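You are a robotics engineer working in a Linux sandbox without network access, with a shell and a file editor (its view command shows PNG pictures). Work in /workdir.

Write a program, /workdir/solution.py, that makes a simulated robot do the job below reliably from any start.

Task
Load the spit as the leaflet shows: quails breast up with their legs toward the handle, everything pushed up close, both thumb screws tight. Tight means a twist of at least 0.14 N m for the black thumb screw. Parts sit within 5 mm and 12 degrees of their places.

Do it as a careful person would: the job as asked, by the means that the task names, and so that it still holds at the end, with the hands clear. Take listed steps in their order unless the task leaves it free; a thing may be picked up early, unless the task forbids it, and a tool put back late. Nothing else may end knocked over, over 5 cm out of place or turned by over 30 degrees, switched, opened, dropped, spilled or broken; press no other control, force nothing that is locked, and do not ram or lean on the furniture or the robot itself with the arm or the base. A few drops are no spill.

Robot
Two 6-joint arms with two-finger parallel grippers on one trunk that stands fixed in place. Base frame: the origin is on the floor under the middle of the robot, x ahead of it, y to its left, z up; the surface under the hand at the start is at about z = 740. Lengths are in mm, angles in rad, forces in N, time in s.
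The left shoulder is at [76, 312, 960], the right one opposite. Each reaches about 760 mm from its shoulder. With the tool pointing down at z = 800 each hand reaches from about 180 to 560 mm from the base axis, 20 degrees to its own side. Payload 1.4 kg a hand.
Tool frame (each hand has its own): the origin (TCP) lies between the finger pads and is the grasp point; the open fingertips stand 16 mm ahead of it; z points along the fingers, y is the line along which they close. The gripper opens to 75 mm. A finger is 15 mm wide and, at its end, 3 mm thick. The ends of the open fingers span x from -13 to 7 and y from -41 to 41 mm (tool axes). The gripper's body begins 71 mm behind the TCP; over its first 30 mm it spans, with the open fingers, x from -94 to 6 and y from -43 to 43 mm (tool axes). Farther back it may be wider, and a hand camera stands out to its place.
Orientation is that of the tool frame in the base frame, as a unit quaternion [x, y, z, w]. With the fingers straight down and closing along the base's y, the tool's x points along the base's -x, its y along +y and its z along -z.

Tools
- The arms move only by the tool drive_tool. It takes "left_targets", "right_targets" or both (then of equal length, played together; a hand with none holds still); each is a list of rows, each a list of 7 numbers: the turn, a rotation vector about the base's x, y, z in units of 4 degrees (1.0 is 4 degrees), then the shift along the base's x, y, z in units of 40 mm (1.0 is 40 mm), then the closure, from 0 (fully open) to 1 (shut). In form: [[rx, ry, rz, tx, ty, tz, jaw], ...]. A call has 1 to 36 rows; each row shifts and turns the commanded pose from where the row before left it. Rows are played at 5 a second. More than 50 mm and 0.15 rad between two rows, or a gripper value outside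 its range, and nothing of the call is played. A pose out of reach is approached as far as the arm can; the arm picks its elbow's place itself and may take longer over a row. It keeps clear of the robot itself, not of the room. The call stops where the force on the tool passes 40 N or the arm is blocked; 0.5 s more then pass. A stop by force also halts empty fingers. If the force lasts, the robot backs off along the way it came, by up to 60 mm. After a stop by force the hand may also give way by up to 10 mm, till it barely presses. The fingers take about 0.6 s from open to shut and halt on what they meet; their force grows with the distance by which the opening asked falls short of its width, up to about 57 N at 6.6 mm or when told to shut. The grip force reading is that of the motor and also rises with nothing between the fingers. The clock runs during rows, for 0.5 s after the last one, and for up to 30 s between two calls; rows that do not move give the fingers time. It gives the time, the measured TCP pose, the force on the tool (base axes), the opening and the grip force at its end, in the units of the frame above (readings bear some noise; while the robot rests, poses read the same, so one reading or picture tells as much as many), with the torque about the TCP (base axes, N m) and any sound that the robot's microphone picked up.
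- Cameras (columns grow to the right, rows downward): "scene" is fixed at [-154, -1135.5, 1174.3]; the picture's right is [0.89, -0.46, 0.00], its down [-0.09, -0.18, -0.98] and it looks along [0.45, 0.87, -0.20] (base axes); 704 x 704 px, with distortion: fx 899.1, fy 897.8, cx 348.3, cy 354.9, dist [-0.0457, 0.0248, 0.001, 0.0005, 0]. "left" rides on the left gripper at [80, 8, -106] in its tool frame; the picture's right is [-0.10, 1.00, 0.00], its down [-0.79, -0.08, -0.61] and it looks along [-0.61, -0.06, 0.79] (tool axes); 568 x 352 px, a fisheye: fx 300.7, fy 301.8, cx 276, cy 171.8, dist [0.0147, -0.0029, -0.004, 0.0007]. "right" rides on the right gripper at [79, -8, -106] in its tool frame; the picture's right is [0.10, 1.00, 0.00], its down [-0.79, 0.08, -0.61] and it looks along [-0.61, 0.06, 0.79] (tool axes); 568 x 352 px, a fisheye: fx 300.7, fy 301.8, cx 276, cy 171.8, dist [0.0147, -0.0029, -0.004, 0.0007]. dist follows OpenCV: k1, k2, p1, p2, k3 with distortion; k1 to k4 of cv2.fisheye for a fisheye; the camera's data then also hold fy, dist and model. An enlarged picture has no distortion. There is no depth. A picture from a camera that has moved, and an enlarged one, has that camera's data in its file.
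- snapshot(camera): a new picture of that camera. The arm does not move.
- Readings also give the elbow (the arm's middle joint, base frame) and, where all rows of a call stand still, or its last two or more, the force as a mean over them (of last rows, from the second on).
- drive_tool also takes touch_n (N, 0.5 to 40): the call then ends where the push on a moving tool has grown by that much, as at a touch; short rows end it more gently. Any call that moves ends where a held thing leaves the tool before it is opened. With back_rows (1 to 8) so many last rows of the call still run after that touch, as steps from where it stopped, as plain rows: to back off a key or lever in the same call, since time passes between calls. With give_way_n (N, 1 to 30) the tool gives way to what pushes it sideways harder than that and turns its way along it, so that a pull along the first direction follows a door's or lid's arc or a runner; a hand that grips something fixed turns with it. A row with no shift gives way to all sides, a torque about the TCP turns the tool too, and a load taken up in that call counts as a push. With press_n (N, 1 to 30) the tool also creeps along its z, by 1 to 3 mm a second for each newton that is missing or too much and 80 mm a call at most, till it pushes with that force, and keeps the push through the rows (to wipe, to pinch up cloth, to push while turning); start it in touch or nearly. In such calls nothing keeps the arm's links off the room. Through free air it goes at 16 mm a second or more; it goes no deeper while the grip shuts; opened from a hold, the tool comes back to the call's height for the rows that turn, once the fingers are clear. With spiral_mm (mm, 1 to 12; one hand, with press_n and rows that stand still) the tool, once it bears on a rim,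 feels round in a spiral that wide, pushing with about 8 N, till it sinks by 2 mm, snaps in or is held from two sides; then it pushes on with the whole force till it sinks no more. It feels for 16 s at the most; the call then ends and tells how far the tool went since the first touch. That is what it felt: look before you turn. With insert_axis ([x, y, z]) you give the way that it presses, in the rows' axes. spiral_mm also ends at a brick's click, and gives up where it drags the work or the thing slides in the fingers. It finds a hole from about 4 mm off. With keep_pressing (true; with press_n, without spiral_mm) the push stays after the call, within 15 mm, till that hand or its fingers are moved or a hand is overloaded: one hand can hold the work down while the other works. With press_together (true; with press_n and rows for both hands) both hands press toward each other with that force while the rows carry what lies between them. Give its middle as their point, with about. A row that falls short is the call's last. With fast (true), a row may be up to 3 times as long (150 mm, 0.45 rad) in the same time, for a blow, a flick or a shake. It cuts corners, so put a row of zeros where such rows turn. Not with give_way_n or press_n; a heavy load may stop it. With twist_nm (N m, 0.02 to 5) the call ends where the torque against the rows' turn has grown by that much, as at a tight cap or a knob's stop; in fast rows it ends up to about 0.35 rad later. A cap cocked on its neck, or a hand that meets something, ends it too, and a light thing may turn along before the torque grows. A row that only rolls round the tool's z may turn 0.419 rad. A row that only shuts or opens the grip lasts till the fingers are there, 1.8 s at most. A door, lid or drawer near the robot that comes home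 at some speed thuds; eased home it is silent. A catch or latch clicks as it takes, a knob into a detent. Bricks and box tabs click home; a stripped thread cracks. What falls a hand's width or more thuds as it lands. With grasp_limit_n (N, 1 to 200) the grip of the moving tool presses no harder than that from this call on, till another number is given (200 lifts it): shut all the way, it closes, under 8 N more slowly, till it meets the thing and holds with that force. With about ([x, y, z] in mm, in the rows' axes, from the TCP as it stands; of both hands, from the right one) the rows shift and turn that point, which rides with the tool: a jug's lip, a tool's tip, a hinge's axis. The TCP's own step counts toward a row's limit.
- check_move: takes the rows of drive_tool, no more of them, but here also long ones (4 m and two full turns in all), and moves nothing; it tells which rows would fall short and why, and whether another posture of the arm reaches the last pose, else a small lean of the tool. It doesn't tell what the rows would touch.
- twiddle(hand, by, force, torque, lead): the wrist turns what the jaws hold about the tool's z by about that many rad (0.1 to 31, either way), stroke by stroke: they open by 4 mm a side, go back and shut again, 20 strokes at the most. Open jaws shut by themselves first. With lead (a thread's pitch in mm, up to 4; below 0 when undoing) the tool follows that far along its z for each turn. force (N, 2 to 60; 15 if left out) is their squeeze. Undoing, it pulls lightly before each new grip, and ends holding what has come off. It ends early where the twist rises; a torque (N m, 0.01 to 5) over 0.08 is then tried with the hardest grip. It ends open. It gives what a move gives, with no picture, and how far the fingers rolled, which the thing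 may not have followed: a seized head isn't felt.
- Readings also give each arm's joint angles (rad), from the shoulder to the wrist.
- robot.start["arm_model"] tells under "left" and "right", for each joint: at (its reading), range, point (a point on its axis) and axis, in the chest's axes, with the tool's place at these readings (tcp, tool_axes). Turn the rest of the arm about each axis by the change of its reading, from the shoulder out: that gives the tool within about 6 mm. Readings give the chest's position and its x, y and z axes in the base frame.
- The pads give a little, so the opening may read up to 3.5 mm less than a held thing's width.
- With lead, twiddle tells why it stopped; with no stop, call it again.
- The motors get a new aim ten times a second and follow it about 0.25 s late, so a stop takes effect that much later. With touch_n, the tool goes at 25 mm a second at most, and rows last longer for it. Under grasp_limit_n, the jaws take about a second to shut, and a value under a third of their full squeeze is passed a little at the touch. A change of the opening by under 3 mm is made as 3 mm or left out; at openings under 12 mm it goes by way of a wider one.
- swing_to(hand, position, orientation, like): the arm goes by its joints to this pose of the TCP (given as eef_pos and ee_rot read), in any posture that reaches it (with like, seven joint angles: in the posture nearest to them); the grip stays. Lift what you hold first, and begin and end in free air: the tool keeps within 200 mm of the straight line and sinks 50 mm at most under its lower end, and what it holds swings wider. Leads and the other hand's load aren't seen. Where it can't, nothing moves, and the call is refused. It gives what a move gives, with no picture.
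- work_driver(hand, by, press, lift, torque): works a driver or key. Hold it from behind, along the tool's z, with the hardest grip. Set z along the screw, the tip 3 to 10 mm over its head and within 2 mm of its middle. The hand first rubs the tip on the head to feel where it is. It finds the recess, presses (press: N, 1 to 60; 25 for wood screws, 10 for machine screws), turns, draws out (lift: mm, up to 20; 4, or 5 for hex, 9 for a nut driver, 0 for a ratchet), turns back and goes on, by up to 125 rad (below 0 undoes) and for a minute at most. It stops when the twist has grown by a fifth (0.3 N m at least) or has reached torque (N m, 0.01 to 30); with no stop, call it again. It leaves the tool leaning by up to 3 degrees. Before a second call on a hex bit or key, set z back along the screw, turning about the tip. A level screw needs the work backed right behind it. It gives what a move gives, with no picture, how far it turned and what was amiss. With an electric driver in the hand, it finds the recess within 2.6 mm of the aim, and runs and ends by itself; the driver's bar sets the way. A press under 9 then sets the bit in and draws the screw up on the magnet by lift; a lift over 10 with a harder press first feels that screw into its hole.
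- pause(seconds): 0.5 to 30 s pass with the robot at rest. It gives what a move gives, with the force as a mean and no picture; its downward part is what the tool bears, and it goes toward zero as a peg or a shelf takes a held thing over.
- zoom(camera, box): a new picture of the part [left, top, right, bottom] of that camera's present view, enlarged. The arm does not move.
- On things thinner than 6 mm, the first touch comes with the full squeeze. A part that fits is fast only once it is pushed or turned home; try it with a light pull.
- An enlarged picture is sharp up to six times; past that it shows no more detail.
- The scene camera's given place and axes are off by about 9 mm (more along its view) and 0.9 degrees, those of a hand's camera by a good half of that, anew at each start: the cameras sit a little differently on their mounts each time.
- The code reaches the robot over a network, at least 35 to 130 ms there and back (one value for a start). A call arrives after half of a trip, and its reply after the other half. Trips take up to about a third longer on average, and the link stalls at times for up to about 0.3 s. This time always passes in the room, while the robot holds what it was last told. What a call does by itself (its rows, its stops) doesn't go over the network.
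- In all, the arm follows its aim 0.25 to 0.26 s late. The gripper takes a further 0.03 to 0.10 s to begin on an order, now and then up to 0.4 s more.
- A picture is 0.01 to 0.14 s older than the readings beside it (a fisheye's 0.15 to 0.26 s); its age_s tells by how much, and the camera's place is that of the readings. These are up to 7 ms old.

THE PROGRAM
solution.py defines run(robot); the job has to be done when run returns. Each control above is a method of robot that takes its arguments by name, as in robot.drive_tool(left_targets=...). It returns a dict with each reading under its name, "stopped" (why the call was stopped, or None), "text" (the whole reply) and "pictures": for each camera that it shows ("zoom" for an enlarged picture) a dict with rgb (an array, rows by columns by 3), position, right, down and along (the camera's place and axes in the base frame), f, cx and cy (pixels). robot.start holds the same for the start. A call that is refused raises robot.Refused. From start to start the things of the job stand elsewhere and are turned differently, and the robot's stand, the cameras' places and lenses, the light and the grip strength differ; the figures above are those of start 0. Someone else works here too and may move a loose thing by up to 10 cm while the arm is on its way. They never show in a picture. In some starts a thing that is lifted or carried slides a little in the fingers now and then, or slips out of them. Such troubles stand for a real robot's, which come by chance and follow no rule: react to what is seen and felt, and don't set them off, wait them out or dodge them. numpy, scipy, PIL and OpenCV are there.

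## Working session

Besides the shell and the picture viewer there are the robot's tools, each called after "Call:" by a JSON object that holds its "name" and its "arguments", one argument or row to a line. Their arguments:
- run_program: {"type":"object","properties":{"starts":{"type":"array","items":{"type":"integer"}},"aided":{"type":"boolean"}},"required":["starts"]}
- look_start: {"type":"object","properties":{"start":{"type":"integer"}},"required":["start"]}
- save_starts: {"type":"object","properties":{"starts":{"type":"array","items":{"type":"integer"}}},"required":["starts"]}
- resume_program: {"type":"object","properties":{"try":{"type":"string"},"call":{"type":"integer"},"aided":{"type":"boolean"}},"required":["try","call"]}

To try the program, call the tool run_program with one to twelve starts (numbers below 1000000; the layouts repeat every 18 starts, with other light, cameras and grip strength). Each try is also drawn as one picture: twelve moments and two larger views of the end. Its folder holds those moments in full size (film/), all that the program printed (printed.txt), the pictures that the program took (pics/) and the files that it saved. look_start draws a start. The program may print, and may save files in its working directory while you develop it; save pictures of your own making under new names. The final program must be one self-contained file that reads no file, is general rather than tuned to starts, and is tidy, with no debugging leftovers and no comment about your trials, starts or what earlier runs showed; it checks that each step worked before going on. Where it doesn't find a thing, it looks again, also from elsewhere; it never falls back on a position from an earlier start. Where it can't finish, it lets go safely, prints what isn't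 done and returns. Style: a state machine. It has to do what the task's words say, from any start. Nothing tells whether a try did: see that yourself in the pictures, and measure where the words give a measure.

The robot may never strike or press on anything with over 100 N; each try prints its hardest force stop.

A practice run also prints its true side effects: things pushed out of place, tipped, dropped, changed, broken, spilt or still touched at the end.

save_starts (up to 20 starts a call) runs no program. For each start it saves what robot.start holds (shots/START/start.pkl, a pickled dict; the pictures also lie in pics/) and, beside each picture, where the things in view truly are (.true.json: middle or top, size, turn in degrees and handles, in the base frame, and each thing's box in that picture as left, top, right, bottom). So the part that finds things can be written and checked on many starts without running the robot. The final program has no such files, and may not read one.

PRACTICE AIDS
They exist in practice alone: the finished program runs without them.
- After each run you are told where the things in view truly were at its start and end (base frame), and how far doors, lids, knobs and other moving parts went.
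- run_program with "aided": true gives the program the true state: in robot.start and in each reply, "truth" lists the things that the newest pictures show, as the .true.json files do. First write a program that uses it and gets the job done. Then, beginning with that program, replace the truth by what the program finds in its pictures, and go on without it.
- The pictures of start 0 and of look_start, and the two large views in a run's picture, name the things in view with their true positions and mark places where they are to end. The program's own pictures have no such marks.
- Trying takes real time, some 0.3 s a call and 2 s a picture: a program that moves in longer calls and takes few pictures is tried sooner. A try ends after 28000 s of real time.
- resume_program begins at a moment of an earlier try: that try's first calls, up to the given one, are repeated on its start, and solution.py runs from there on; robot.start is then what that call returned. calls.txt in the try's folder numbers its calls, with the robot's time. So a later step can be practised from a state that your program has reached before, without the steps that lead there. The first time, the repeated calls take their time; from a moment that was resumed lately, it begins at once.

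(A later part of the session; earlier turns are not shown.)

```bash
cd /workdir && wc -l src/*.py && cat src/a_base.py src/b_robot.py
```

```text
   174 src/a_base.py
   392 src/b_robot.py
   153 src/c_calib.py
   167 src/d_shapes.py
   138 src/e_fit.py
   174 src/f_world.py
   154 src/g_parts.py
   147 src/h_plans.py
   146 src/i_hands.py
   271 src/j_scan.py
   304 src/k_rod.py
   133 src/l_screws.py
   307 src/m_job.py
  2660 total
"""Loads a quail spit with a two-armed robot, as the leaflet shows."""
import collections
import contextlib
import copy
import functools
import heapq
import itertools

import cv2
import numpy as np
from scipy.linalg import block_diag
from scipy.sparse.csgraph import dijkstra
from scipy.spatial.transform import Rotation

# ---------------------------------------------------------------------------
# Geometry helpers (mm, rad; poses are 4 x 4 matrices)
# ---------------------------------------------------------------------------
EX, EY, EZ = np.eye(3)
deg = np.radians


def turn(vector):
    return cv2.Rodrigues(np.asarray(vector, float))[0]


def turn_vector(matrix):
    return Rotation.from_matrix(matrix).as_rotvec()


def pose(rotation=None, position=(0, 0, 0)):
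    T = np.eye(4)
    if rotation is not None:
        T[:3, :3] = rotation
    T[:3, 3] = position
    return T


def inverse(T):
    return pose(T[:3, :3].T, -T[:3, :3].T @ T[:3, 3])


def apply(T, points):
    return np.asarray(points, float) @ T[:3, :3].T + T[:3, 3]


def shifted(T, shift):
    return pose(T[:3, :3], T[:3, 3] + shift)


def turned(T, vector, about):
    """T turned by a rotation vector about a point, both in the base frame."""
    R = turn(vector)
    return pose(R @ T[:3, :3], about + R @ (T[:3, 3] - about))


def difference(A, B):
    """Rotation vector and shift that lead from pose B to pose A."""
    return np.r_[turn_vector(A[:3, :3] @ B[:3, :3].T), A[:3, 3] - B[:3, 3]]


def between(A, B, share):
    d = difference(B, A) * share
    return pose(turn(d[:3]) @ A[:3, :3], A[:3, 3] + d[3:])


def unit(v):
    v = np.asarray(v, float)
    return v / np.maximum(np.linalg.norm(v, axis=-1, keepdims=True), 1e-12)


def norm(v):
    return np.linalg.norm(v, axis=-1)


def skew(v):
    return np.cross(np.eye(3), v[..., None, :])


def axes_from(y, z):
    """Rotation with the given z axis and its y axis as near as can be to y."""
    z = unit(z)
    x = unit(np.cross(y, z))
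    return np.c_[x, np.cross(z, x), z]


class Trouble(Exception):
    """A step did not work out."""


class Missing(Trouble):
    """A part is not where it was thought to be."""


class Dropped(Missing):
    """A part has left the fingers."""


class Stuck(Exception):
    """There is no point in trying on."""


# ---------------------------------------------------------------------------
# Arm kinematics (side: +1 left, -1 right)
# ---------------------------------------------------------------------------
JOINT_LOW = np.array([-2.583, -1.536, 0.035, -1.536, 0.035, -2.059])
JOINT_HIGH = np.array([3.019, 2.059, 3.054, 1.536, 3.107, 2.059])
UPPER_ARM, FOREARM, ELBOW_BEND, WRIST_LINK = 264.0, 252.24, 0.2402, 74.1
WRIST_TO_TCP = np.array([44.0, 0.0, 166.3])
BORNE = np.array([1.2, 1.0, 0.45, 0.95]) * (np.arange(4) >= np.array([[4], [0], [1], [2], [3], [4]]))  # kg on each joint


def shoulder(side):
    return np.array([60.0, 300.0 * side, 960.0])


def chain(q, side):
    """Tool pose, and a point on each joint's axis with that axis."""
    out = np.array([np.cos(q[0]), -side * np.sin(q[0]), 0.0])
    across = np.array([-out[1], out[0], 0.0])

    def link(angle):
        return out * np.sin(angle) + EZ * np.cos(angle)

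    pitch = q[1] + q[2] + q[3]
    p0 = shoulder(side)
    p1 = p0 + 20 * out
    p2 = p1 + UPPER_ARM * link(q[1])
    p3 = p2 + FOREARM * link(q[1] + q[2] - ELBOW_BEND)
    p4 = p3 + WRIST_LINK * link(pitch)
    swing = link(pitch - np.pi / 2)
    R = np.array([-swing, across, link(pitch)]).T
    R = turn(swing * side * (q[4] - np.pi / 2)) @ R @ turn(-side * q[5] * EZ)
    axes = np.array([-side * EZ, across, across, across, side * swing, -side * R[:, 2]])
    return pose(R, p4 + R @ WRIST_TO_TCP), np.array([p0, p1, p2, p3, p4, p4]), axes


def forward(q, side):
    return chain(q, side)[0]


def jacobian(q, side):
    """Rows: turn (rad) and shift (mm) of the tool for each joint."""
    T, points, axes = chain(q, side)
    return np.r_[axes.T, np.cross(axes, T[:3, 3] - points).T]


def solve_joints(T, side):
    """Joint angles for a tool pose, or None beyond the arm's length."""
    R = T[:3, :3]
    wrist = T[:3, 3] - R @ WRIST_TO_TCP - shoulder(side)
    heading = np.arctan2(wrist[1], wrist[0])
    out = np.array([np.cos(heading), np.sin(heading), 0.0])
    z = R[:, 2]
    pitch = np.arctan2(z @ out, z[2]) % (2 * np.pi)
    swing = EZ * np.sin(pitch) - out * np.cos(pitch)
    u = wrist @ out - 20 - WRIST_LINK * np.sin(pitch)
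    v = wrist[2] - WRIST_LINK * np.cos(pitch)
    c = (u * u + v * v - UPPER_ARM ** 2 - FOREARM ** 2) / (2 * UPPER_ARM * FOREARM)
    if abs(c) > 1:
        return None
    elbow = np.arccos(c)
    lean = np.arctan2(u, v) - np.arctan2(FOREARM * np.sin(elbow), UPPER_ARM + FOREARM * c)
    sideways = np.clip(z[1] * out[0] - z[0] * out[1], -1, 1)
    return np.array([-side * heading, lean, elbow + ELBOW_BEND, pitch - lean - elbow - ELBOW_BEND,
                     np.pi / 2 + side * np.arcsin(sideways),
                     -side * np.arctan2(swing @ R[:, 1], -swing @ R[:, 0])])


def gravity_load(q, side):
    """The torque (N m) that the arm's own weight puts on each joint."""
    T, points, axes = chain(q, side)
    centres = np.r_[(points[1:4] + points[2:5]) / 2, [points[4] + 65 * T[:3, 2]]]
    levers = (centres[:, :2] - points[:, None, :2]) * BORNE[..., None]
    return (axes[:, 1::-1] * [1, -1] * levers.sum(1)).sum(1) * 9.8e-3

# ---------------------------------------------------------------------------
# Cameras
# ---------------------------------------------------------------------------
class View:
    """A picture with the calibrated pose of its camera."""

    def __init__(self, picture, T):
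        self.rgb = picture["rgb"]
        self.T = T
        self.focal = np.array([picture["f"], picture.get("fy", picture["f"])], float)
        self.centre = np.array([picture["cx"], picture["cy"]], float)
        self.dist = picture["dist"] if picture.get("model") == "fisheye" else None
        self.size = np.array(self.rgb.shape[1::-1])
        self.blind = np.zeros(self.rgb.shape[:2], bool)
        self.screens = []

    @property
    def eye(self):
        return self.T[:3, 3]

    def scale(self, point):
        """Pixels to a millimetre at a point."""
        return self.focal[0] / norm(point - self.eye)

    def slopes(self, blur):
        """Change of log brightness over one blur width: along columns and rows, for each colour."""
        return self._slopes(2 ** (round(2 * np.log2(blur)) / 2))

    @functools.lru_cache(maxsize=10)
    def _slopes(self, blur):
        smooth = cv2.GaussianBlur(np.log(self.rgb.astype(np.float32) + 25), (0, 0), blur)
        return np.concatenate([cv2.Sobel(smooth, -1, *way, ksize=1, scale=blur / 2) for way in ((1, 0), (0, 1))], 2)

    def _fisheye(self, angle):
        return 1 + sum(k * angle ** (2 * i + 2) for i, k in enumerate(self.dist))

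    def project(self, points):
        local = (np.asarray(points, float) - self.eye) @ self.T[:3, :3]
        if self.dist is None:
            scale = 1 / np.maximum(local[..., 2], 1e-3)
        else:
            radius = np.maximum(norm(local[..., :2]), 1e-9)
            angle = np.minimum(np.arctan2(radius, local[..., 2]), 1.5)
            scale = angle * self._fisheye(angle) / radius
        return local[..., :2] * scale[..., None] * self.focal + self.centre

    def local_rays(self, pixels):
        xy = (np.asarray(pixels, float) - self.centre) / self.focal
        if self.dist is None:
            return unit(np.concatenate([xy, np.ones_like(xy[..., :1])], -1))
        radius = angle = np.maximum(norm(xy), 1e-9)
        for _ in range(5):
            angle = radius / self._fisheye(angle)
        return np.concatenate([xy * (np.sin(angle) / radius)[..., None], np.cos(angle)[..., None]], -1)

    def rays(self, pixels):
        return self.local_rays(pixels) @ self.T[:3, :3].T

    def on_level(self, pixels, z):
        rays = self.rays(pixels)
        return self.eye + rays * ((z - self.eye[2]) / np.minimum(rays[..., 2], -1e-3))[..., None]

    def cover(self, things, above=0.0, border=1.2):
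        """Marks the part of the picture that things take up as blind, but for pieces that are not above a height."""
        mask = self.blind.astype(np.uint8)
        for thing in things:
            for corners in thing.shape.pieces:
                corners = apply(thing.T, corners)
                if ((corners - self.eye) @ self.T[:3, 2]).min() > 10 and corners[:, 2].max() > above:
                    hull = cv2.convexHull(np.clip(self.project(corners), -9000, 9000).astype(np.int32))
                    cv2.fillConvexPoly(mask, hull, 1)
                    cv2.polylines(mask, [hull], True, 1, 1 + int(2 * border * self.scale(thing.place)))
        self.blind = mask > 0

    def shows(self, pixels, border=2):
        """Which pixels lie in the picture and are not hidden by the hand."""
        inside = ((pixels >= border) & (pixels < self.size - 1 - border)).all(-1)
        index = np.where(inside[..., None], np.rint(pixels), 0).astype(int)
        return inside & ~self.blind[index[..., 1], index[..., 0]]


def camera_pose(picture):
    axes = np.array([picture["right"], picture["down"], picture["along"]], float).T
    return pose(Rotation.from_matrix(axes).as_matrix(), picture["position"])


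# ---------------------------------------------------------------------------
# Arms: soft joints with friction and backlash, driven through Cartesian rows
# ---------------------------------------------------------------------------
FRICTION = np.array([[7.2, 8.2, 8.6, 20.2, 16.3, 15.3], [0, 2.4, 1.9, 3.6, 7.5, 0]]) * 1e-3  # rad, and rad for each N m
SAG = np.array([[0, -1.1, -5.5, 0, 0, 0], [0, -0.5, 0.5, 0, -4.2, 0]]) * 1e-3
BACKLASH = deg([0.19, 0.07, 0.0, 0.04, 0.09, 0.08])
STIFFNESS = np.array([75.0, 75.0, 75.0, 10.0, 10.0, 10.0])
GIVE = deg([0.0, 0.07, 0.045, 0.5, 0.55, 0.0])
WORKING_POSTURE = np.array([0.0, 0.3, 1.8, 1.04, np.pi / 2, 0.0])
FULL_OPENING = 75.0


class Arm:
    """One arm. Its poses and joint angles are the true ones, after calibration."""

    def __init__(self, robot, name, side):
        self.robot, self.name, self.side = robot, name, side
        self.motors = np.delete(robot.start["arm_model"][name]["at"], 2)
        self.command = forward(self.motors, side)
        self.aim = self.motors.copy()
        self.wide_picture = robot.start["pictures"][name]
        self.nominal_mount = inverse(self.command) @ camera_pose(self.wide_picture)
        self.set_calibration(np.zeros(19))
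        self.play = np.zeros(6)
        self.own_lag, self.recent_lag = np.zeros((2, 6)), np.zeros(6)
        self.way, self.taut, self.strain = np.zeros(6), np.zeros(6), np.zeros(6)
        self.opening = self.width = FULL_OPENING
        self.torque = np.zeros(3)
        self.stopped, self.in_step, self.rested = None, False, False
        self.held, self.grasp, self.held_width, self.taken_at = None, None, 0.0, None

    def set_calibration(self, values):
        """Six joint offsets, the camera's mount, the shoulder's turn, the tool's shift and the amount of backlash."""
        self.calibration, self.offsets, self.slack = values, values[:6], 1 + values[18]
        self.mount = self.nominal_mount @ pose(turn(values[6:9]), values[9:12])
        self.base = turned(np.eye(4), values[12:15], shoulder(self.side))
        exact, offset = (forward(WORKING_POSTURE + share * self.offsets, self.side)[:3, 3] for share in (0, 1))
        self.shift = exact - offset + values[15:18]

    def shift_at(self, q):
        """The tool's shift makes up for the joint offsets in the working posture; it fades as the arm stretches."""
        bend = (q[2] - ELBOW_BEND) / 2
        x, y, z = self.shift
        lengthwise = np.sin(q[1] + bend) * (x * np.cos(q[0]) - y * self.side * np.sin(q[0])) + z * np.cos(q[1] + bend)
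        return self.shift * min(1, 36 * np.sin(bend) / max(abs(lengthwise), 1e-6))

    def joints_for(self, motors, play):
        q = motors + self.offsets + play * self.slack
        return q + GIVE * gravity_load(q, self.side)

    def motors_for(self, q):
        return q - self.offsets - GIVE * gravity_load(q - GIVE * gravity_load(q, self.side), self.side)

    def tool_at(self, q):
        return self.base @ shifted(forward(q, self.side), self.shift_at(q))

    @property
    def q(self):
        return self.joints_for(self.motors, self.play)

    @property
    def tool(self):
        return self.tool_at(self.q)

    @property
    def held_pose(self):
        return self.tool @ inverse(self.grasp)

    def reach(self, T, margin=0.07):
        """Joint angles for a tool pose, or None if a joint would be near its end."""
        T, shift = inverse(self.base) @ T, 0.3 * self.shift
        for _ in range(6):
            q = solve_joints(shifted(T, -shift), self.side)
            if q is None:
                return None
            used, shift = shift, self.shift_at(q)
            if norm(shift - used) < 0.1:
                break
        if q[2] < ELBOW_BEND + 0.22 + 2 * margin:
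            return None
        motors = q - self.offsets
        return q if min((motors - JOINT_LOW).min(), (JOINT_HIGH - motors).min()) > margin else None

    # -- readings
    def read(self, reply):
        motors = np.delete(reply[self.name + "_joint angles"], 2)
        self.play = np.clip(self.play - (motors - self.motors), -BACKLASH, BACKLASH)
        self.motors = motors
        self.width, self.torque = reply[self.name + "_width"], np.array(reply[self.name + "_torque"])
        self.stopped, self.rested = reply["stopped"], False

    def rest(self):
        """The joints creep on for a moment after a move, and pictures lag."""
        if not self.rested:
            self.read(self.robot.pause(seconds=0.5))
            self.rested = True

    def lose_aim(self, reason):
        """After a stop the robot aims at where the arm stands; that is known only roughly until the next swing."""
        self.stopped, self.in_step = reason, False
        self.aim, self.taut, self.strain = self.motors.copy(), np.zeros(6), np.zeros(6)
        self.command = forward(self.aim, self.side)

    def regain_aim(self):
        """Gives the robot an absolute aim, so that its rows count from a known pose again."""
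        self.aim, self.taut = np.clip(self.motors, JOINT_LOW + 0.03, JOINT_HIGH - 0.03), np.zeros(6)
        self.command = forward(self.aim, self.side)
        try:
            self.read(self.robot.swing_to(hand=self.name, position=self.command[:3, 3].tolist(),
                                          orientation=Rotation.from_matrix(self.command[:3, :3]).as_quat().tolist(),
                                          like=np.insert(self.aim, 2, 0).tolist()))
            self.in_step = True
        except self.robot.Refused:
            pass

    def snapshot(self):
        self.rest()
        return self._view(self.robot.snapshot(camera=self.name)["pictures"][self.name])

    def zoom(self, point, size):
        """Enlarged picture of about so many mm round a point."""
        self.rest()
        wide = View(self.wide_picture, self.tool @ self.mount)
        half = np.clip(wide.focal[0] * size / 2 / norm(point - wide.eye), 40, wide.size[1] / 2 - 1)
        middle = np.clip(wide.project(point), half, wide.size - half - 0.01)
        box = [float(v) for v in np.r_[middle - half, middle + half]]
        return self._view(self.robot.zoom(camera=self.name, box=box)["pictures"]["zoom"])

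    def _view(self, picture):
        view = View(picture, self.tool @ self.mount)
        view.cover(hand_at(self.tool, self.width))
        return view

    # -- rows
    def lag_at(self, q, way):
        """How far each joint stays behind its aim when it comes to q, going its way (+1 or -1)."""
        load = gravity_load(q, self.side)
        own = np.where(way > 0, *self.own_lag) * np.abs(way)
        return SAG[0] + SAG[1] * load + way * (FRICTION[0] + FRICTION[1] * np.abs(load)) + own

    def aims_along(self, path, load=None):
        """Motor aims that make the joints follow a path in spite of their friction and backlash.

        load is the torque (N m) and force (N) that the tool is to exert by the end of the path."""
        aims = []
        previous = start = self.q
        lead = self.aim - self.strain - self.motors - self.play * self.slack
        first_strain, self.strain = self.strain, np.zeros(6)
        if load is not None:
            self.strain = jacobian(path[-1], self.side).T @ (load * [1, 1, 1, 1e-3, 1e-3, 1e-3]) / STIFFNESS
        for i, q in enumerate(path):
            moves = np.abs(q - previous) > 0.0011
            self.way = np.where(moves, np.sign(q - previous), self.way)
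            self.taut = np.where((self.way == self.taut) & (np.abs(q - start) < 0.15), self.taut, 0)
            lag = self.lag_at(q, self.way) + self.recent_lag * np.exp(-norm(q - start)) - 0.002 * self.way * (self.taut == 0)
            lead = np.where(moves, lag + self.way * BACKLASH * self.slack, lead)
            previous = np.where(moves, q, previous)
            strain = first_strain + (self.strain - first_strain) * (i + 1) / len(path)
            aims.append(self.motors_for(previous) + lead + strain)
        return aims

    def rows_to(self, aims, openings):
        """Rows of drive_tool that lead through the motor aims."""
        rows = []
        for aim, opening in zip(aims, openings):
            aim = np.clip(aim, JOINT_LOW + 0.01, JOINT_HIGH - 0.01)
            aim[2] = max(aim[2], ELBOW_BEND + 0.12)
            size = difference(forward(aim, self.side), self.command)
            count = int(max(norm(size[:3]) / 0.135, norm(size[3:]) / 45)) + 1
            for share in np.arange(1, count + 1) / count:
                T = forward(self.aim + (aim - self.aim) * share, self.side)
                step = difference(T, self.command)
                closure = float(np.clip(1 - opening / FULL_OPENING, 0, 1))
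                rows.append([*map(float, step[:3] / deg(4)), *map(float, step[3:] / 40), closure])
                self.command = T
            self.aim, self.opening = aim, opening
        return rows

    def learn_lag(self, before):
        """Notes how far each joint stays behind its aim after a move in free air."""
        step = self.motors - before
        self.recent_lag *= np.exp(-norm(step))
        surprise = np.clip(self.aim - self.motors - self.lag_at(self.q, self.way) - self.recent_lag, -0.02, 0.02)
        moved = step * self.way > 0.001
        stuck = ~moved & (surprise * self.way > -0.002) & (self.way != 0)
        self.own_lag += 0.08 * surprise * moved * [self.way > 0, self.way < 0]
        self.recent_lag += 0.6 * surprise * moved + (surprise + 0.0005 * self.way) * stuck
        self.own_lag, self.recent_lag = np.clip(self.own_lag, -0.012, 0.012), np.clip(self.recent_lag, -0.022, 0.022)
        self.taut = np.where(moved | stuck, self.way, self.taut)

    # -- paths
    def joint_path(self, goal, start=None):
        start = self.q if start is None else start
        marks = [forward(start + (goal - start) * s, self.side) for s in np.linspace(0, 1, 5)]
        steps = np.array([difference(b, a) for a, b in zip(marks, marks[1:])])
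        rows = max(norm(steps[:, :3]).sum() / 0.12, norm(steps[:, 3:]).sum() / 39, np.abs(goal - start).max() / 0.15)
        return [start + (goal - start) * s for s in eased(rows)]

    def straight_path(self, goal, step=12.0, start=None):
        start = self.tool if start is None else start
        d = difference(goal, start)
        rows = max(norm(d[3:]) / step, norm(d[:3]) * 200 / step)
        path = [self.reach(between(start, goal, s), 0.02) for s in eased(rows)]
        if any(q is None for q in path):
            raise Trouble("a straight move leaves the reach of the %s arm" % self.name)
        return path

    # -- moves
    def follow(self, path, load=None, opening=None, **options):
        opening = self.opening if opening is None else opening
        before = self.motors
        aims = self.aims_along(path, load)
        drive({self: self.rows_to(aims + aims[-1:], itertools.repeat(opening))}, **options)
        if load is None and not self.stopped:
            self.learn_lag(before)
        if self.held and self.stopped:
            self.read(self.robot.pause(seconds=1.0) | {"stopped": self.stopped})
        if self.held and self.width < 0.6 * self.held_width:
            thing, self.held = self.held, None
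            thing.put(self.held_pose)
            raise Dropped("the %s has slipped out of the %s hand" % (thing.name, self.name))

    def settle(self, goal, tolerance=1.0, tries=6, loose=()):
        """Works the tool onto a pose, moving as few joints as will do, since each one sticks and slips.

        Along the directions in loose the place matters little. Returns the miss that is left."""
        weights = np.diag([90.0, 90.0, 90.0, 1.0, 1.0, 1.0])
        for direction in loose:
            weights[3:, 3:] -= 0.75 * np.outer(direction, direction)
        for attempt in range(tries + 1):
            miss = weights @ difference(goal, self.tool)
            if norm(miss) < tolerance or attempt == tries:
                return norm(miss)
            effects = weights @ jacobian(self.q, self.side)
            options = []
            for chosen in itertools.product((0, 1), repeat=6):
                step = np.linalg.lstsq(effects * chosen, miss, rcond=1e-6)[0]
                scatter = np.where(np.sign(step) == self.taut, 0.0018, 0.003) + np.maximum(0.004 - np.abs(step), 0)
                options.append((norm(miss - effects @ step) ** 2 + ((effects * chosen * scatter) ** 2).sum(), step))
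            self.follow([self.q + min(options[1:], key=lambda option: option[0])[1]])

    def glide(self, goal, step=12.0, **options):
        self.follow(self.straight_path(goal, step), **options)

    def slide(self, start, direction, distance, limit, step=10.0, free=0.0):
        """Moves the tool along a line from the pose start, pushing with at most limit N. Returns how far it got.

        Up to the distance free nothing is expected in the way."""
        force, stuck = 0.0, False
        done = (self.tool[:3, 3] - start[:3, 3]) @ direction
        while done < distance - 1.2:
            ahead = min(done + (3 if stuck else np.clip(free - done, step, 70 if self.held else 40)), distance)
            unloaded = ahead <= free and force < 1 and not self.held
            self.follow(self.straight_path(shifted(start, ahead * direction), np.clip((ahead - done) / 3, 5, 20)),
                        load=None if unloaded else np.r_[0, 0, 0, force * direction])
            before, done = done, (self.tool[:3, 3] - start[:3, 3]) @ direction
            stuck = done - before < 0.3 * (ahead - before)
            if not self.in_step:
                self.regain_aim()
                break
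            if stuck and force >= limit:
                break
            force = np.clip(force + (0.5 * limit if stuck else 0.15 * (ahead - done)), 0, limit)
        if force > 1:
            self.follow([self.q], load=np.zeros(6))
        return done

    def relax(self):
        """Takes the strain out of the joints, so that the hand stays put when it lets go."""
        self.strain, self.taut = np.zeros(6), np.zeros(6)
        drive({self: self.rows_to([self.motors + self.lag_at(self.q, np.zeros(6))], [self.opening])})

    def withdraw(self, shift):
        """Moves the tool by as much of a shift as the arm can reach."""
        for share in np.linspace(1, 0.1, 10):
            if self.reach(shifted(self.tool, share * shift), 0.03) is not None:
                return self.glide(shifted(self.tool, share * shift), 8)

    def set_fingers(self, opening, **options):
        drive({self: self.rows_to([self.aim], [opening])}, **options)


def eased(rows):
    """Shares of a way, one for each row, that start and end gently."""
    count = int(np.ceil(rows)) + (2 if rows > 2 else 0)
    speed = np.minimum(1, np.minimum(np.arange(1, count + 1), np.arange(count, 0, -1) - 0.4) / 2.2)
    return np.cumsum(speed) / speed.sum() if count > 1 else np.ones(1)


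def drive(rows_of, **options):
    """Plays rows for one arm or both."""
    count = max(map(len, rows_of.values()))
    padded = {arm: rows + [[0.0] * 6 + rows[-1][6:]] * (count - len(rows)) for arm, rows in rows_of.items()}
    robot = next(iter(rows_of)).robot
    for first in range(0, count, 36):
        reply = robot.drive_tool(**{arm.name + "_targets": rows[first:first + 36] for arm, rows in padded.items()},
                                 **options)
        for arm in rows_of:
            arm.read(reply)
        if reply["stopped"] or any("out of reach" in key for key in reply):
            for arm in rows_of:
                arm.lose_aim(reply["stopped"] or "out of reach")
            break
    return reply
```

```bash
cd /workdir && cat src/g_parts.py src/h_plans.py
```

```text
# ---------------------------------------------------------------------------
# The parts and the ways to hold them
# ---------------------------------------------------------------------------
Grip = collections.namedtuple("Grip", "T width cost spare give", defaults=(18.0, 0.0))
Grip.__doc__ = """T: the tool's pose in the part's frame; spare: how much wider than the part the fingers open;
give: how much narrower the part gets as the fingers turn it square to them."""
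Hold = collections.namedtuple("Hold", "middle axis round width cost")
Hold.__doc__ = """A place to grip: the fingers close along the axis, or across it where the place is round."""
Kind = collections.namedtuple("Kind", "shape rests half squeeze sure alike holds mounts")
Kind.__doc__ = """rests: its poses on a table, the usual one first; half: half its length on the rod; sure: the share
of its edges that tells it is there; alike: turns that leave it the same; mounts: grips for putting it on the spit."""
UNTURNED, HALF_TURN = np.eye(4), pose(turn(np.pi * EZ))
QUARTER_ROLLS = [pose(turn(k * np.pi / 2 * EX)) for k in range(4)]
SCREW_REACH, BOSS_TOP, APPROACH = 34.0, 21.0, 30.0


def grip(closing, approach, depth, width, cost=0.0, through=(0, 0, 0)):
    """The fingertips end depth mm past the point through."""
    R = axes_from(closing, approach)
    return Grip(pose(R, through + (depth - 16) * R[:, 2]), width, cost)


def corner_grips(width):
    """The fingers close along the rod, above it and on the robot's side of it, clear of the rod and the tines."""
    found = []
    for tilt in (0.3, 0.42, 0.54, 0.66, 0.76, 0.9, 1.05):
        approach = np.array([0, np.sin(tilt), -np.cos(tilt)])
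        depth = max(5.2 * (np.sin(tilt) + np.cos(tilt)) + 0.5, 10.5 * np.sin(tilt) + 2.3)
        found.append(grip(-EX, approach, -depth, width, abs(tilt - 0.5), 2 * np.cross(-EX, approach)))
    return found


def side_grips(width, depth, rolls, through, spare=18.0):
    """The fingers close across the rod; way -1 has the camera on the stand's side."""
    return [grip(turn(roll * EX) @ EY * -way, turn(roll * EX) @ turn(lean * EY) @ -EZ, depth, width,
                 min(roll, 0.8) + abs(lean) + 0.1 * way, through)._replace(spare=spare)
            for way in (1, -1) for roll in rolls for lean in (0.0, 0.3, -0.3, 0.6)]


def fingertips(name):
    """Shut fingers that push on the back of a part with their tips."""
    options = []
    for option in corner_grips(0):
        T = backed(shifted(option.T, (kind_of(name).half + 3.2) * EX), -9 if name == "handle" else 0)
        options.append(option._replace(T=turned(T, -0.22 * T[:3, 0], apply(T, (0, 0, 16))), spare=0))
    return options


def knob_grip(tilt):
    """In the screw's frame: the fingers hold the knob and lean by tilt from the screw's axis."""
    return grip(-EY, np.cos(tilt) * EX - np.sin(tilt) * EZ, 5, 24.5, 0.5 * tilt)


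def standing(knob, azimuth):
    """Pose of an upright screw whose knob grips point toward the azimuth."""
    back = -np.array([np.cos(azimuth), np.sin(azimuth), 0.0])
    return pose(np.c_[-EZ, np.cross(back, -EZ), back], knob)


def tine_holds(*places):
    return [Hold((x, y, 0), EX, True, 3, 2.0) for x in places for y in (-10.5, 10.5)]


def resting(height, vector=(0, 0, 0)):
    return pose(turn(vector), height * EZ)


@functools.cache
def kind_of(name):
    middle, flips, square_turn = (0, 0, 0), (UNTURNED, HALF_TURN), np.pi / 2
    if name == "bearing":
        return Kind(BEARING, [resting(15), resting(12, square_turn * EY)], 12, 30, 0.45,
                    [a @ b for a in QUARTER_ROLLS for b in flips],
                    [Hold(middle, EX, False, 24, 0), Hold(middle, EX, True, 30, 0.3)], corner_grips(24))
    if name == "end fork":
        return Kind(END_FORK, [resting(11), resting(14, square_turn * EX), resting(14, -square_turn * EX),
                               resting(11, -square_turn * EY), pose(turn(0.42 * EY) @ turn(np.pi * EX), 22 * EZ)],
                    11, 40, 0.45, [UNTURNED],
                    [Hold(middle, EY, False, 28, 0), Hold(middle, EX, False, 22, 0.2), Hold((0, 0, 17), EZ, True, 14, 0.8),
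                     Hold((21, 0, 0), EY, False, 24, 1.2)] + tine_holds(26, 36), corner_grips(22))
    if name == "double fork":
        return Kind(DOUBLE_FORK, [resting(11), resting(14, square_turn * EX)], 7, 40, 0.45,
                    [a @ b for a in QUARTER_ROLLS[::2] for b in flips],
                    [Hold(middle, EY, False, 28, 0), Hold(middle, EX, False, 14, 0.2)] +
                    [Hold((x, 0, 0), EY, False, 24, 1.2) for x in (-19, 19)] + tine_holds(-32, -22, 22, 32),
                    corner_grips(14))
    if name == "handle":
        return Kind(HANDLE, [resting(13.3), resting(13.3, np.pi / 4 * EX)], 50, 50, 0.35, QUARTER_ROLLS,
                    [Hold((x, 0, 0), EX, True, 27, abs(x) / 35) for x in (0, -20, 20, -38, 38)],
                    side_grips(27, 7, (0.0, np.pi / 4, square_turn), (8, 0, 0)))
    if name == "quail":
        return Kind(QUAIL, [resting(21.5), resting(27, square_turn * EX), resting(27, -square_turn * EX),
                            resting(31, np.pi * EX)], 47, 16, 0.38, [UNTURNED],
                    [Hold((-6, 0, 1), EY, False, 54, 0), Hold((-6, 0, 5), EX, True, 54, 1.0)],
                    side_grips(56, 13, (0.0, 0.2, 0.35), (-4, 0, 4)) + side_grips(56, 7, (0.42,), (-4, 0, 5), 14) +
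                    side_grips(56, 13, (0.55, 0.7, 0.85), (4, 0, 4)))
    return Kind(SCREW, [resting(12.3), resting(13.8, 0.35 * EY), resting(34, square_turn * EY),
                        resting(7, -square_turn * EY)], 0, 40, 0.45, [pose(turn(k * np.pi / 6 * EX)) for k in range(12)],
                [Hold(middle, EX, True, 24.5, 0), Hold(middle, EX, False, 14, 0.8), Hold((18, 0, 0), EX, True, 11, 0.8)],
                [knob_grip(tilt) for tilt in (0.3, 0.55, 0.8, 0.95, 1.1)])


def next_rests(thing):
    """How a part is to be laid: in its usual way or, if it lies upside down, first on its side."""
    rests = kind_of(thing.name).rests
    if thing.name in ("quail", "end fork") and thing.T[2, 2] < -0.5:
        return rests[1:3]
    return rests[:2 if thing.name == "handle" else 1]


def view_size(thing):
    return 45 + (thing.shape.high - thing.shape.low).max()


def lying(name):
    """How far a part on the table may stray from a guess of its pose."""
    roll = {"screw": 0.01, "bearing": 0.2, "handle": 0.2}.get(name, 0.03)
    return roll, 0.1 if name == "screw" else 0.03, 0.1, 5, 5, 5


def locate(name, guesses, shifts, views, spread):
    """The pose of a part near one of the guesses, and the share of its edges that were found."""
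    best_of, spans = (5, (5, 5, 4, 4, 3, 3, 2.5, 2.5, 2, 2, 1.5, 1.2)) if name == "quail" else (3, (3, 2.5, 1.8, 1.2, 0.8))
    return search(kind_of(name).shape, guesses, shifts, views, spread, best_of, spans=spans,
                  view_slack=0.9 if len(views) > 1 else 0.05)


def fit_at_spot(name, spot, views, toppled):
    """Share of edges found and pose of the best fit of a part near a spot; if toppled, it may lie any way up."""
    kind, fits = kind_of(name), []
    for rests in (kind.rests[:1], kind.rests[1:] if toppled else []):
        if rests and not any(found > kind.sure + 0.2 for _, found in fits):
            guesses = [pose(turn(yaw * EZ), spot) @ rest for rest in rests for yaw in np.arange(24) * np.pi / 12]
            fits.append(locate(name, guesses, grid([18 if name in ("screw", "bearing") else 30] * 2 + [10]), views, lying(name)))
            fits.append(locate(name, swung(fits[-1][0], EZ, np.arange(-3, 4) * 0.05), grid([8, 8, 4]), views, lying(name)))
    return max(fits, key=lambda result: result[1])[::-1]


def settled(name, T):
    """The pose in which a part comes to rest on the table when it is let go at T."""
    kind = kind_of(name)
    rest = max((rest @ alike for rest in kind.rests for alike in kind.alike), key=lambda rest: rest[2, :3] @ T[2, :3])
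    R = T[:3, :3] @ rest[:3, :3].T
    return pose(turn(np.arctan2(R[1, 0] - R[0, 1], R[0, 0] + R[1, 1]) * EZ), np.r_[T[:2, 3], TABLE]) @ rest


def swung(T, axis, angles, about=None):
    return [turned(T, angle * axis, T[:3, 3] if about is None else about) for angle in angles]


def backed(T, distance):
    return shifted(T, -distance * T[:3, 2])


# ---------------------------------------------------------------------------
# Choosing grips
# ---------------------------------------------------------------------------
Mount = collections.namedtuple("Mount", "arm grip flip")
Mount.__doc__ = """A grip in the part's frame with which an arm can put it on the spit, turned by flip."""
Take = collections.namedtuple("Take", "cost arm grip")
Take.__doc__ = """A grip for moving a part on the table."""
Drag = collections.namedtuple("Drag", "cost arm tool shift")
Drag.__doc__ = """A pose of the shut fingers on top of a part, and the shift by which they draw it along the table."""


def grip_cost(world, arm, T, option, skip):
    """How awkward a grip on a thing at T is; infinite if it cannot be done."""
    tool = T @ option.T
    q = arm.reach(tool, 0.08)
    if q is None or tool[2, 2] > -0.33 or arm.reach(backed(tool, APPROACH), 0.08) is None:
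        return np.inf
    opening = min(option.width + option.spare, FULL_OPENING)
    pieces = hand_at(tool, opening)
    low = min(piece.low[2] for piece in pieces) - TABLE
    gap = world.gap(pieces + hand_at(tool, option.width)[:2] + hand_at(tool, 0)[:1], skip, 10.0) if low > 1.8 else low
    for distance in (APPROACH, APPROACH / 2):
        gap = world.gap(hand_at(backed(tool, distance), opening), skip, gap) if gap > 2.0 else gap
    if gap <= 2.0:
        return np.inf
    return (option.cost + 0.15 * norm(q - READY) + 0.2 * (10 - gap) + 0.1 * max(6 - low, 0)
            + 1.5 * max(0.9 - q[2] + ELBOW_BEND, 0) + 2 * world.failures_near(tool))


def best_mount(world, thing, T, mounts):
    """The cheapest of the mounts by which the thing can be taken at T, after its cost."""
    options = [(grip_cost(world, mount.arm, T, mount.grip, (thing,)), mount) for mount in mounts]
    return min(options, key=lambda option: option[0], default=(np.inf, None))


def fitted_grip(thing, hold, R, cost, spare=11.0):
    """The deepest grip with the tool's axes R whose pads both bear on the hold, or None."""
    middle = apply(thing.T, hold.middle)
    x, y, z = ((apply(thing.T, thing.shape.points) - middle) @ R).T
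    own = np.abs(y) < hold.width / 2 + 8
    for depth in (9, 6.5, 4, 2, 0, -2, -4, -6)[2 * (thing.name == "handle"):]:
        back, thick = (np.interp(depth - z, (0, 27, 49, 60), values) for values in ((-7, -34, -67, -96), (3, 8, 15, 21)))
        swept = (z < depth + 1.5) & (x < 6.5) & (x > back - 2)
        borne = y[own & (z < depth - 2.5) & (x < 3.5) & (x > back + 1)]
        if not len(borne) or min(borne.max(), -borne.min()) < (0.46 * hold.width - 0.4 if hold.round else 0.4 * hold.width):
            return None
        width, centre = np.ptp(y[swept & own]), (y[swept & own].max() + y[swept & own].min()) / 2
        tool = pose(R, middle + R @ (-2, centre, depth - 16))
        if width + spare < FULL_OPENING and (np.abs(y - centre) - thick > (width + spare) / 2 + 2)[swept & ~own].all() \
                and min(piece.low[2] for piece in hand_at(tool, width + spare)) > TABLE + 2.5:
            return Grip(inverse(thing.T) @ tool, width, cost + 0.06 * max(4 - depth, 0), spare, max(width - hold.width, 0))
    return None


def downward_directions():
    for tilt in np.arange(8) * 0.17:
        count = max(1, int(np.sin(tilt) * 30))
        for azimuth in np.arange(count) * 2 * np.pi / count:
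            yield np.array([np.sin(tilt) * np.cos(azimuth), np.sin(tilt) * np.sin(azimuth), -np.cos(tilt)])


def ways_to_take(world, arms, thing):
    """Yields grips for moving a part, good ones first, with which it can be laid down as it should be."""
    kind, options, spins = kind_of(thing.name), [], np.arange(24)[:, None] * np.pi / 12
    ups = np.array([thing.T[:3, :3] @ (rest @ alike)[2, :3] for rest in next_rests(thing) for alike in kind.alike])
    for hold, z in itertools.product(kind.holds, downward_directions()):
        axis = thing.T[:3, :3] @ hold.axis
        tilt = np.arccos(min(-z[2], (-ups @ z).max(), 1))
        across = unit(np.cross(z, axis + 1e-3 * EY))
        closings = across * np.cos(spins) + np.cross(z, across) * np.sin(spins)
        askew = (np.arcsin if hold.round else np.arccos)(np.minimum(np.abs(closings @ axis), 1))
        costs = hold.cost + 2.5 * askew + 0.5 * np.abs(closings[:, 2]) + 0.3 * tilt + 0.5 * tilt ** 2
        usable = (askew < (0.45 if hold.round or thing.name == "quail" else 0.8)) & (tilt < 1.22)
        options += [(cost, hold, y, z) for cost, y in zip(costs[usable], closings[usable])]
    for cost, hold, y, z in sorted(options, key=lambda option: option[0]):
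        R = axes_from(y, z)
        able = [arm for arm in arms if arm.reach(pose(R, apply(thing.T, hold.middle) - 16 * z), 0.06) is not None]
        option = fitted_grip(thing, hold, R, cost) if able else None
        for arm in able if option else ():
            total = grip_cost(world, arm, thing.T, option, (thing,))
            if np.isfinite(total):
                yield Take(total, arm, option)


def ways_to_drag(world, arms, thing, outward):
    """Yields ways to drag a part outward along the table."""
    points, options = apply(thing.T, thing.shape.points), []
    tips = np.array([(x, y, 16) for x in (-5, 6.5) for y in (-3, 3)])
    for middle in {tuple(hold.middle) for hold in kind_of(thing.name).holds}:
        spot = apply(thing.T, middle)
        spot[2] = points[norm((points - spot)[:, :2]) < 12 - 6 * bool(middle[1]), 2].max(initial=spot[2])
        for z, spin in itertools.product(downward_directions(), np.arange(18) * np.pi / 9):
            R = turn(spin * z) @ axes_from(EY, z)
            ends = tips @ R.T
            edge = np.r_[ends.mean(0)[:2] - 5 * z[:2], ends[:, 2].min()]
            options.append((0.03 * norm(spot - thing.place) + 0.5 * z @ outward, pose(R, spot - edge)))
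    for cost, tool in sorted(options, key=lambda option: option[0]):
        able = [arm for arm in arms if arm.reach(tool, 0.12) is not None]
        if not able or min(piece.low[2] for piece in hand_at(tool, 0)) < TABLE + 8:
            continue
        gap = world.gap(hand_at(shifted(tool, 7 * EZ), 0) + hand_at(shifted(tool, -5 * EZ), 0), (thing,), 8.0)
        for angle, length in itertools.product((0, 0.4, -0.4, 0.8, -0.8, 1.2, -1.2, 1.5, -1.5), (90, 60, 35)) if gap > 3 else ():
            shift = length * turn(angle * EZ) @ outward
            able_too = [arm for arm in able if arm.reach(shifted(tool, shift), 0.1) is not None]
            if able_too and all(world.gap(hand_at(shifted(tool, share * shift), 0) +
                                          [Thing("", thing.shape, shifted(thing.T, share * shift))], (thing,), 4.0) > 3
                                for share in np.linspace(1, 0, length // 12, endpoint=False)):
                yield Drag(cost + 0.3 * (8 - gap) - 0.04 * shift @ outward + 2 * world.failures_near(tool),
                           able_too[0], tool, shift)
                break


def free_places(world, thing, near):
    """Yields poses in which a part lies free on the table, the nearest to a point first."""
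    kind = kind_of(thing.name)
    for x, y in sorted(itertools.product(range(260, 631, 35), range(-515, 516, 35)), key=lambda spot: norm(spot - near[:2])):
        for yaw in np.arange(12) * np.pi / 6 if cv2.pointPolygonTest(world.border, (x, y), True) > 55 else ():
            places = [pose(turn(yaw * EZ), (x, y, TABLE)) @ rest for rest in next_rests(thing)]
            if world.gap([Thing("", kind.shape, places[0])], (thing,), 20.0) >= 20:
                yield from places


def ways_to_lay(name, T):
    """Poses at which to let go of a part, so that it comes to lie at T. The handle may tip over an edge on to it."""
    lays = [T @ alike for alike in kind_of(name).alike]
    return lays + [shifted(lay @ pose(turn(roll * EX)), 4.5 * EZ) for lay in lays for roll in (-0.2, 0.2) if name == "handle"]


def plan_transfer(world, later, takes, thing, mounts):
    """One of the takes and a free place on the table at which the thing can be had by one of the mounts.

    later is the world as it will be by then."""
    best = (np.inf, None, None)
    handy = np.array([400, 150 * np.mean([mount.arm.side for mount in mounts])])
    for count, T in enumerate(free_places(later, thing, handy)):
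        if best[0] < min(take.cost + take.grip.cost for take in takes) + 2 + 0.004 * count:
            break
        cost = min(best_mount(later, thing, T, mounts)[0], 8.0)
        for take, lay in itertools.product(takes, ways_to_lay(thing.name, T)):
            if cost + take.cost + take.grip.cost < best[0]:
                total = cost + take.cost + grip_cost(world, take.arm, lay, take.grip, (thing,)) + 0.3 * (lay - T)[2, 3]
                best = min(best, (total, take, lay), key=lambda entry: entry[0])
    if best[1] is None:
        raise Trouble("there is no place to lay the %s" % thing.name)
    return best[1:]
```

```bash
cd /workdir && cat src/i_hands.py
```

```text
# ---------------------------------------------------------------------------
# Handling parts
# ---------------------------------------------------------------------------
class Hands:
    """Taking, checking and putting down parts. upset: the kinds of part that may lie any way up."""

    def __init__(self, robot):
        self.arms = [Arm(robot, "left", 1), Arm(robot, "right", -1)]
        self.world = World()
        self.upset = {"screw"}

    def use(self, arm, opening=None):
        """Gets the other arm out of the way and sets the fingers."""
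        for other in self.arms:
            if other is not arm and norm(other.q - PARKED) > 0.2:
                self.world.travel(other, PARKED)
        if opening is not None and abs(opening - arm.opening) > 1:
            arm.set_fingers(opening, grasp_limit_n=20)

    def nearest_arm(self, point):
        return self.arms[0 if point[1] > 0 else 1]

    def go(self, arm, tool):
        q = arm.reach(tool, 0.04)
        if q is None:
            raise Trouble("the %s arm does not reach where it has to go" % arm.name)
        self.world.travel(arm, q)

    def close_views(self, point, size, count, target=(), arm=None, wishes=None):
        """Enlarged views of a point from several sides."""
        arm, views = arm or self.nearest_arm(point), []
        self.use(arm, FULL_OPENING)
        for wish in wishes or [None] * count:
            lines = [unit(point - view.eye) for view in views]
            self.world.travel(arm, self.world.viewpoint(arm, point, target, lines, wish=wish))
            views.append(arm.zoom(point, size))
        return views

    def views_of(self, thing, count):
        views = self.close_views(thing.place, view_size(thing), count, [thing])
        return self.world.screen(views, thing.place, view_size(thing) / 2, [thing])

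    def observe(self, thing, count=2):
        """Measures a part that lies on the table."""
        views = self.views_of(thing, count)
        T, found = locate(thing.name, swung(thing.T, EZ, (0, -0.12, 0.12, -0.25, 0.25)), grid([12, 12, 6]), views,
                          lying(thing.name))
        if found < kind_of(thing.name).sure + 0.1:
            found, T = max((found, T), fit_at_spot(thing.name, np.r_[thing.place[:2], TABLE], views, True),
                           key=lambda result: result[0])
        if found < kind_of(thing.name).sure:
            raise Missing("the %s is not where it was" % thing.name)
        thing.put(T)

    def take(self, arm, thing, option, look=True):
        """Shuts the fingers on a part, after a last look at it from close by."""
        kind, T = kind_of(thing.name), thing.T
        self.use(arm, min(option.width + option.spare, FULL_OPENING))
        self.go(arm, backed(T @ option.T, APPROACH))
        if look:
            views = self.world.screen([arm.zoom(thing.place, view_size(thing))], thing.place, 50, [thing])
            T, found = locate(thing.name, swung(T, EZ, (0, -0.08, 0.08)), grid([6, 6, 0], 1.0), views,
                              (0.02, 0.01, 0.05, 1.5, 1.5, 1))
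            if found < 0.85 * kind.sure:
                raise Missing("the %s is not where it was" % thing.name)
        goal = T @ option.T
        arm.glide(backed(goal, 12))
        arm.settle(backed(goal, 12), 1.8, 2, [goal[:3, 2]])
        arm.glide(goal, 5)
        if arm.settle(goal, 1.2, 3) > 4:
            raise self.world.failure(goal, "the fingers do not get round the %s" % thing.name)
        grasp, slack = inverse(T) @ arm.tool, 10.5 if thing.name == "quail" else 2.5
        arm.set_fingers(0, grasp_limit_n=kind.squeeze)
        if not -slack - option.give < arm.width - option.width < slack:
            raise self.world.failure(goal, "the fingers did not get hold of the %s" % thing.name)
        arm.held, arm.grasp, arm.held_width, arm.taken_at = thing, grasp, arm.width, None

    def lift(self, arm, thing, option):
        """Takes a part and raises it, or draws it out where there is no room above."""
        self.take(arm, thing, option)
        back = -APPROACH * arm.tool[:3, 2]
        arm.taken_at = arm.tool, max((24 * EZ, 14 * EZ + back / 2, back), key=lambda shift: min(
            self.world.gap(hand_at(shifted(arm.tool, share * shift), arm.width), (thing,), 4.0) for share in (0.5, 1)))
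        arm.withdraw(arm.taken_at[1])

    def drag(self, arm, thing, tool, shift):
        """Draws a part along the table under the tips of the shut fingers."""
        above, push = shifted(tool, 6 * EZ), np.r_[0, 0, 0, -3 * EZ]
        self.use(arm, 0)
        self.go(arm, above)
        if arm.settle(above, 1.5, 3) > 5:
            raise self.world.failure(tool, "the fingers do not get over the %s" % thing.name)
        arm.slide(above, -EZ, 11, 2.0, 5)
        start = arm.tool
        arm.follow([arm.q], load=push)
        arm.glide(shifted(start, shift), 8, load=push)
        thing.put(shifted(thing.T, difference(arm.tool, start)[3:] * [1, 1, 0]))
        arm.follow([arm.q], load=np.zeros(6))
        arm.withdraw(10 * EZ)

    def view_of_hold(self, arm, centre=(0, 0, 0)):
        """An enlarged view of the held part, round a point in its frame."""
        thing, place = arm.held, apply(arm.held_pose, centre)
        return self.world.screen([arm.zoom(place, view_size(thing) + 25)], place, 50, [thing, *self.world.named("rod")])[0]

    def check_hold(self, arm, centre=(0, 0, 0)):
        """Measures how the held part sits in the fingers; returns the view."""
        view, name = self.view_of_hold(arm, centre), arm.held.name
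        tool, soft, sure = arm.tool, name == "quail", kind_of(name).sure
        tips = apply(tool, (0, 0, 8))
        guesses = swung(arm.held_pose, tool[:3, 2], (0, -0.1, 0.1, -0.2, 0.2) if soft else (0,), tips)
        spread = (0.05, 0.06, 0.08, 3, 3, 3) if soft else (0.05, 0.05, 0.05, 1.5, 1.5, 1.5)
        T, found = locate(name, guesses, grid([4, 6, 0] if soft else [2, 0, 2], 1.0) @ tool[:3, :3].T, [view], spread)
        if found < sure + (0.2 if soft else 0.1):
            guesses = [T for guess in guesses for T in swung(guess, tool[:3, 1], np.arange(-4, 5) * 0.1, tips)]
            wider = locate(name, guesses, grid([9, 3, 6], 1.5) @ tool[:3, :3].T, [view], spread)
            T, found = wider if wider[1] > found + 0.06 else (T, found)
        if found < 0.6 * sure:
            raise Trouble("the %s does not sit in the fingers as it should" % name)
        arm.grasp = inverse(T) @ tool
        return view

    def let_go(self, arm, spare):
        """Opens the fingers, at first only so far that the part settles between them, and draws the hand back."""
        thing, width = arm.held, arm.width
        arm.relax()
        thing.put(arm.held_pose)
        arm.held = None
        if spare > 10:
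            arm.set_fingers(width + 4.5)
        arm.set_fingers(min(width + spare, FULL_OPENING))
        arm.withdraw(-35 * arm.tool[:3, 2])

    def put_down(self, arm, tool, way_out=22 * EZ, doubt=0.0):
        """Brings the hand to about a pose, against way_out, until its load touches the table; then lets go."""
        thing, out = arm.held, unit(way_out)
        tool = shifted(tool, max(TABLE - 3 - apply(tool @ inverse(arm.grasp), thing.shape.corners)[:, 2].min(), 0) * EZ)
        self.go(arm, shifted(tool, way_out))
        start = shifted(tool, (7 + doubt) * out)
        arm.glide(start)
        arm.settle(start, 2.0, 1)
        arm.slide(start, -out, 9 + doubt, 1.0, 5)
        self.let_go(arm, 10)
        thing.put(settled(thing.name, thing.T))
```

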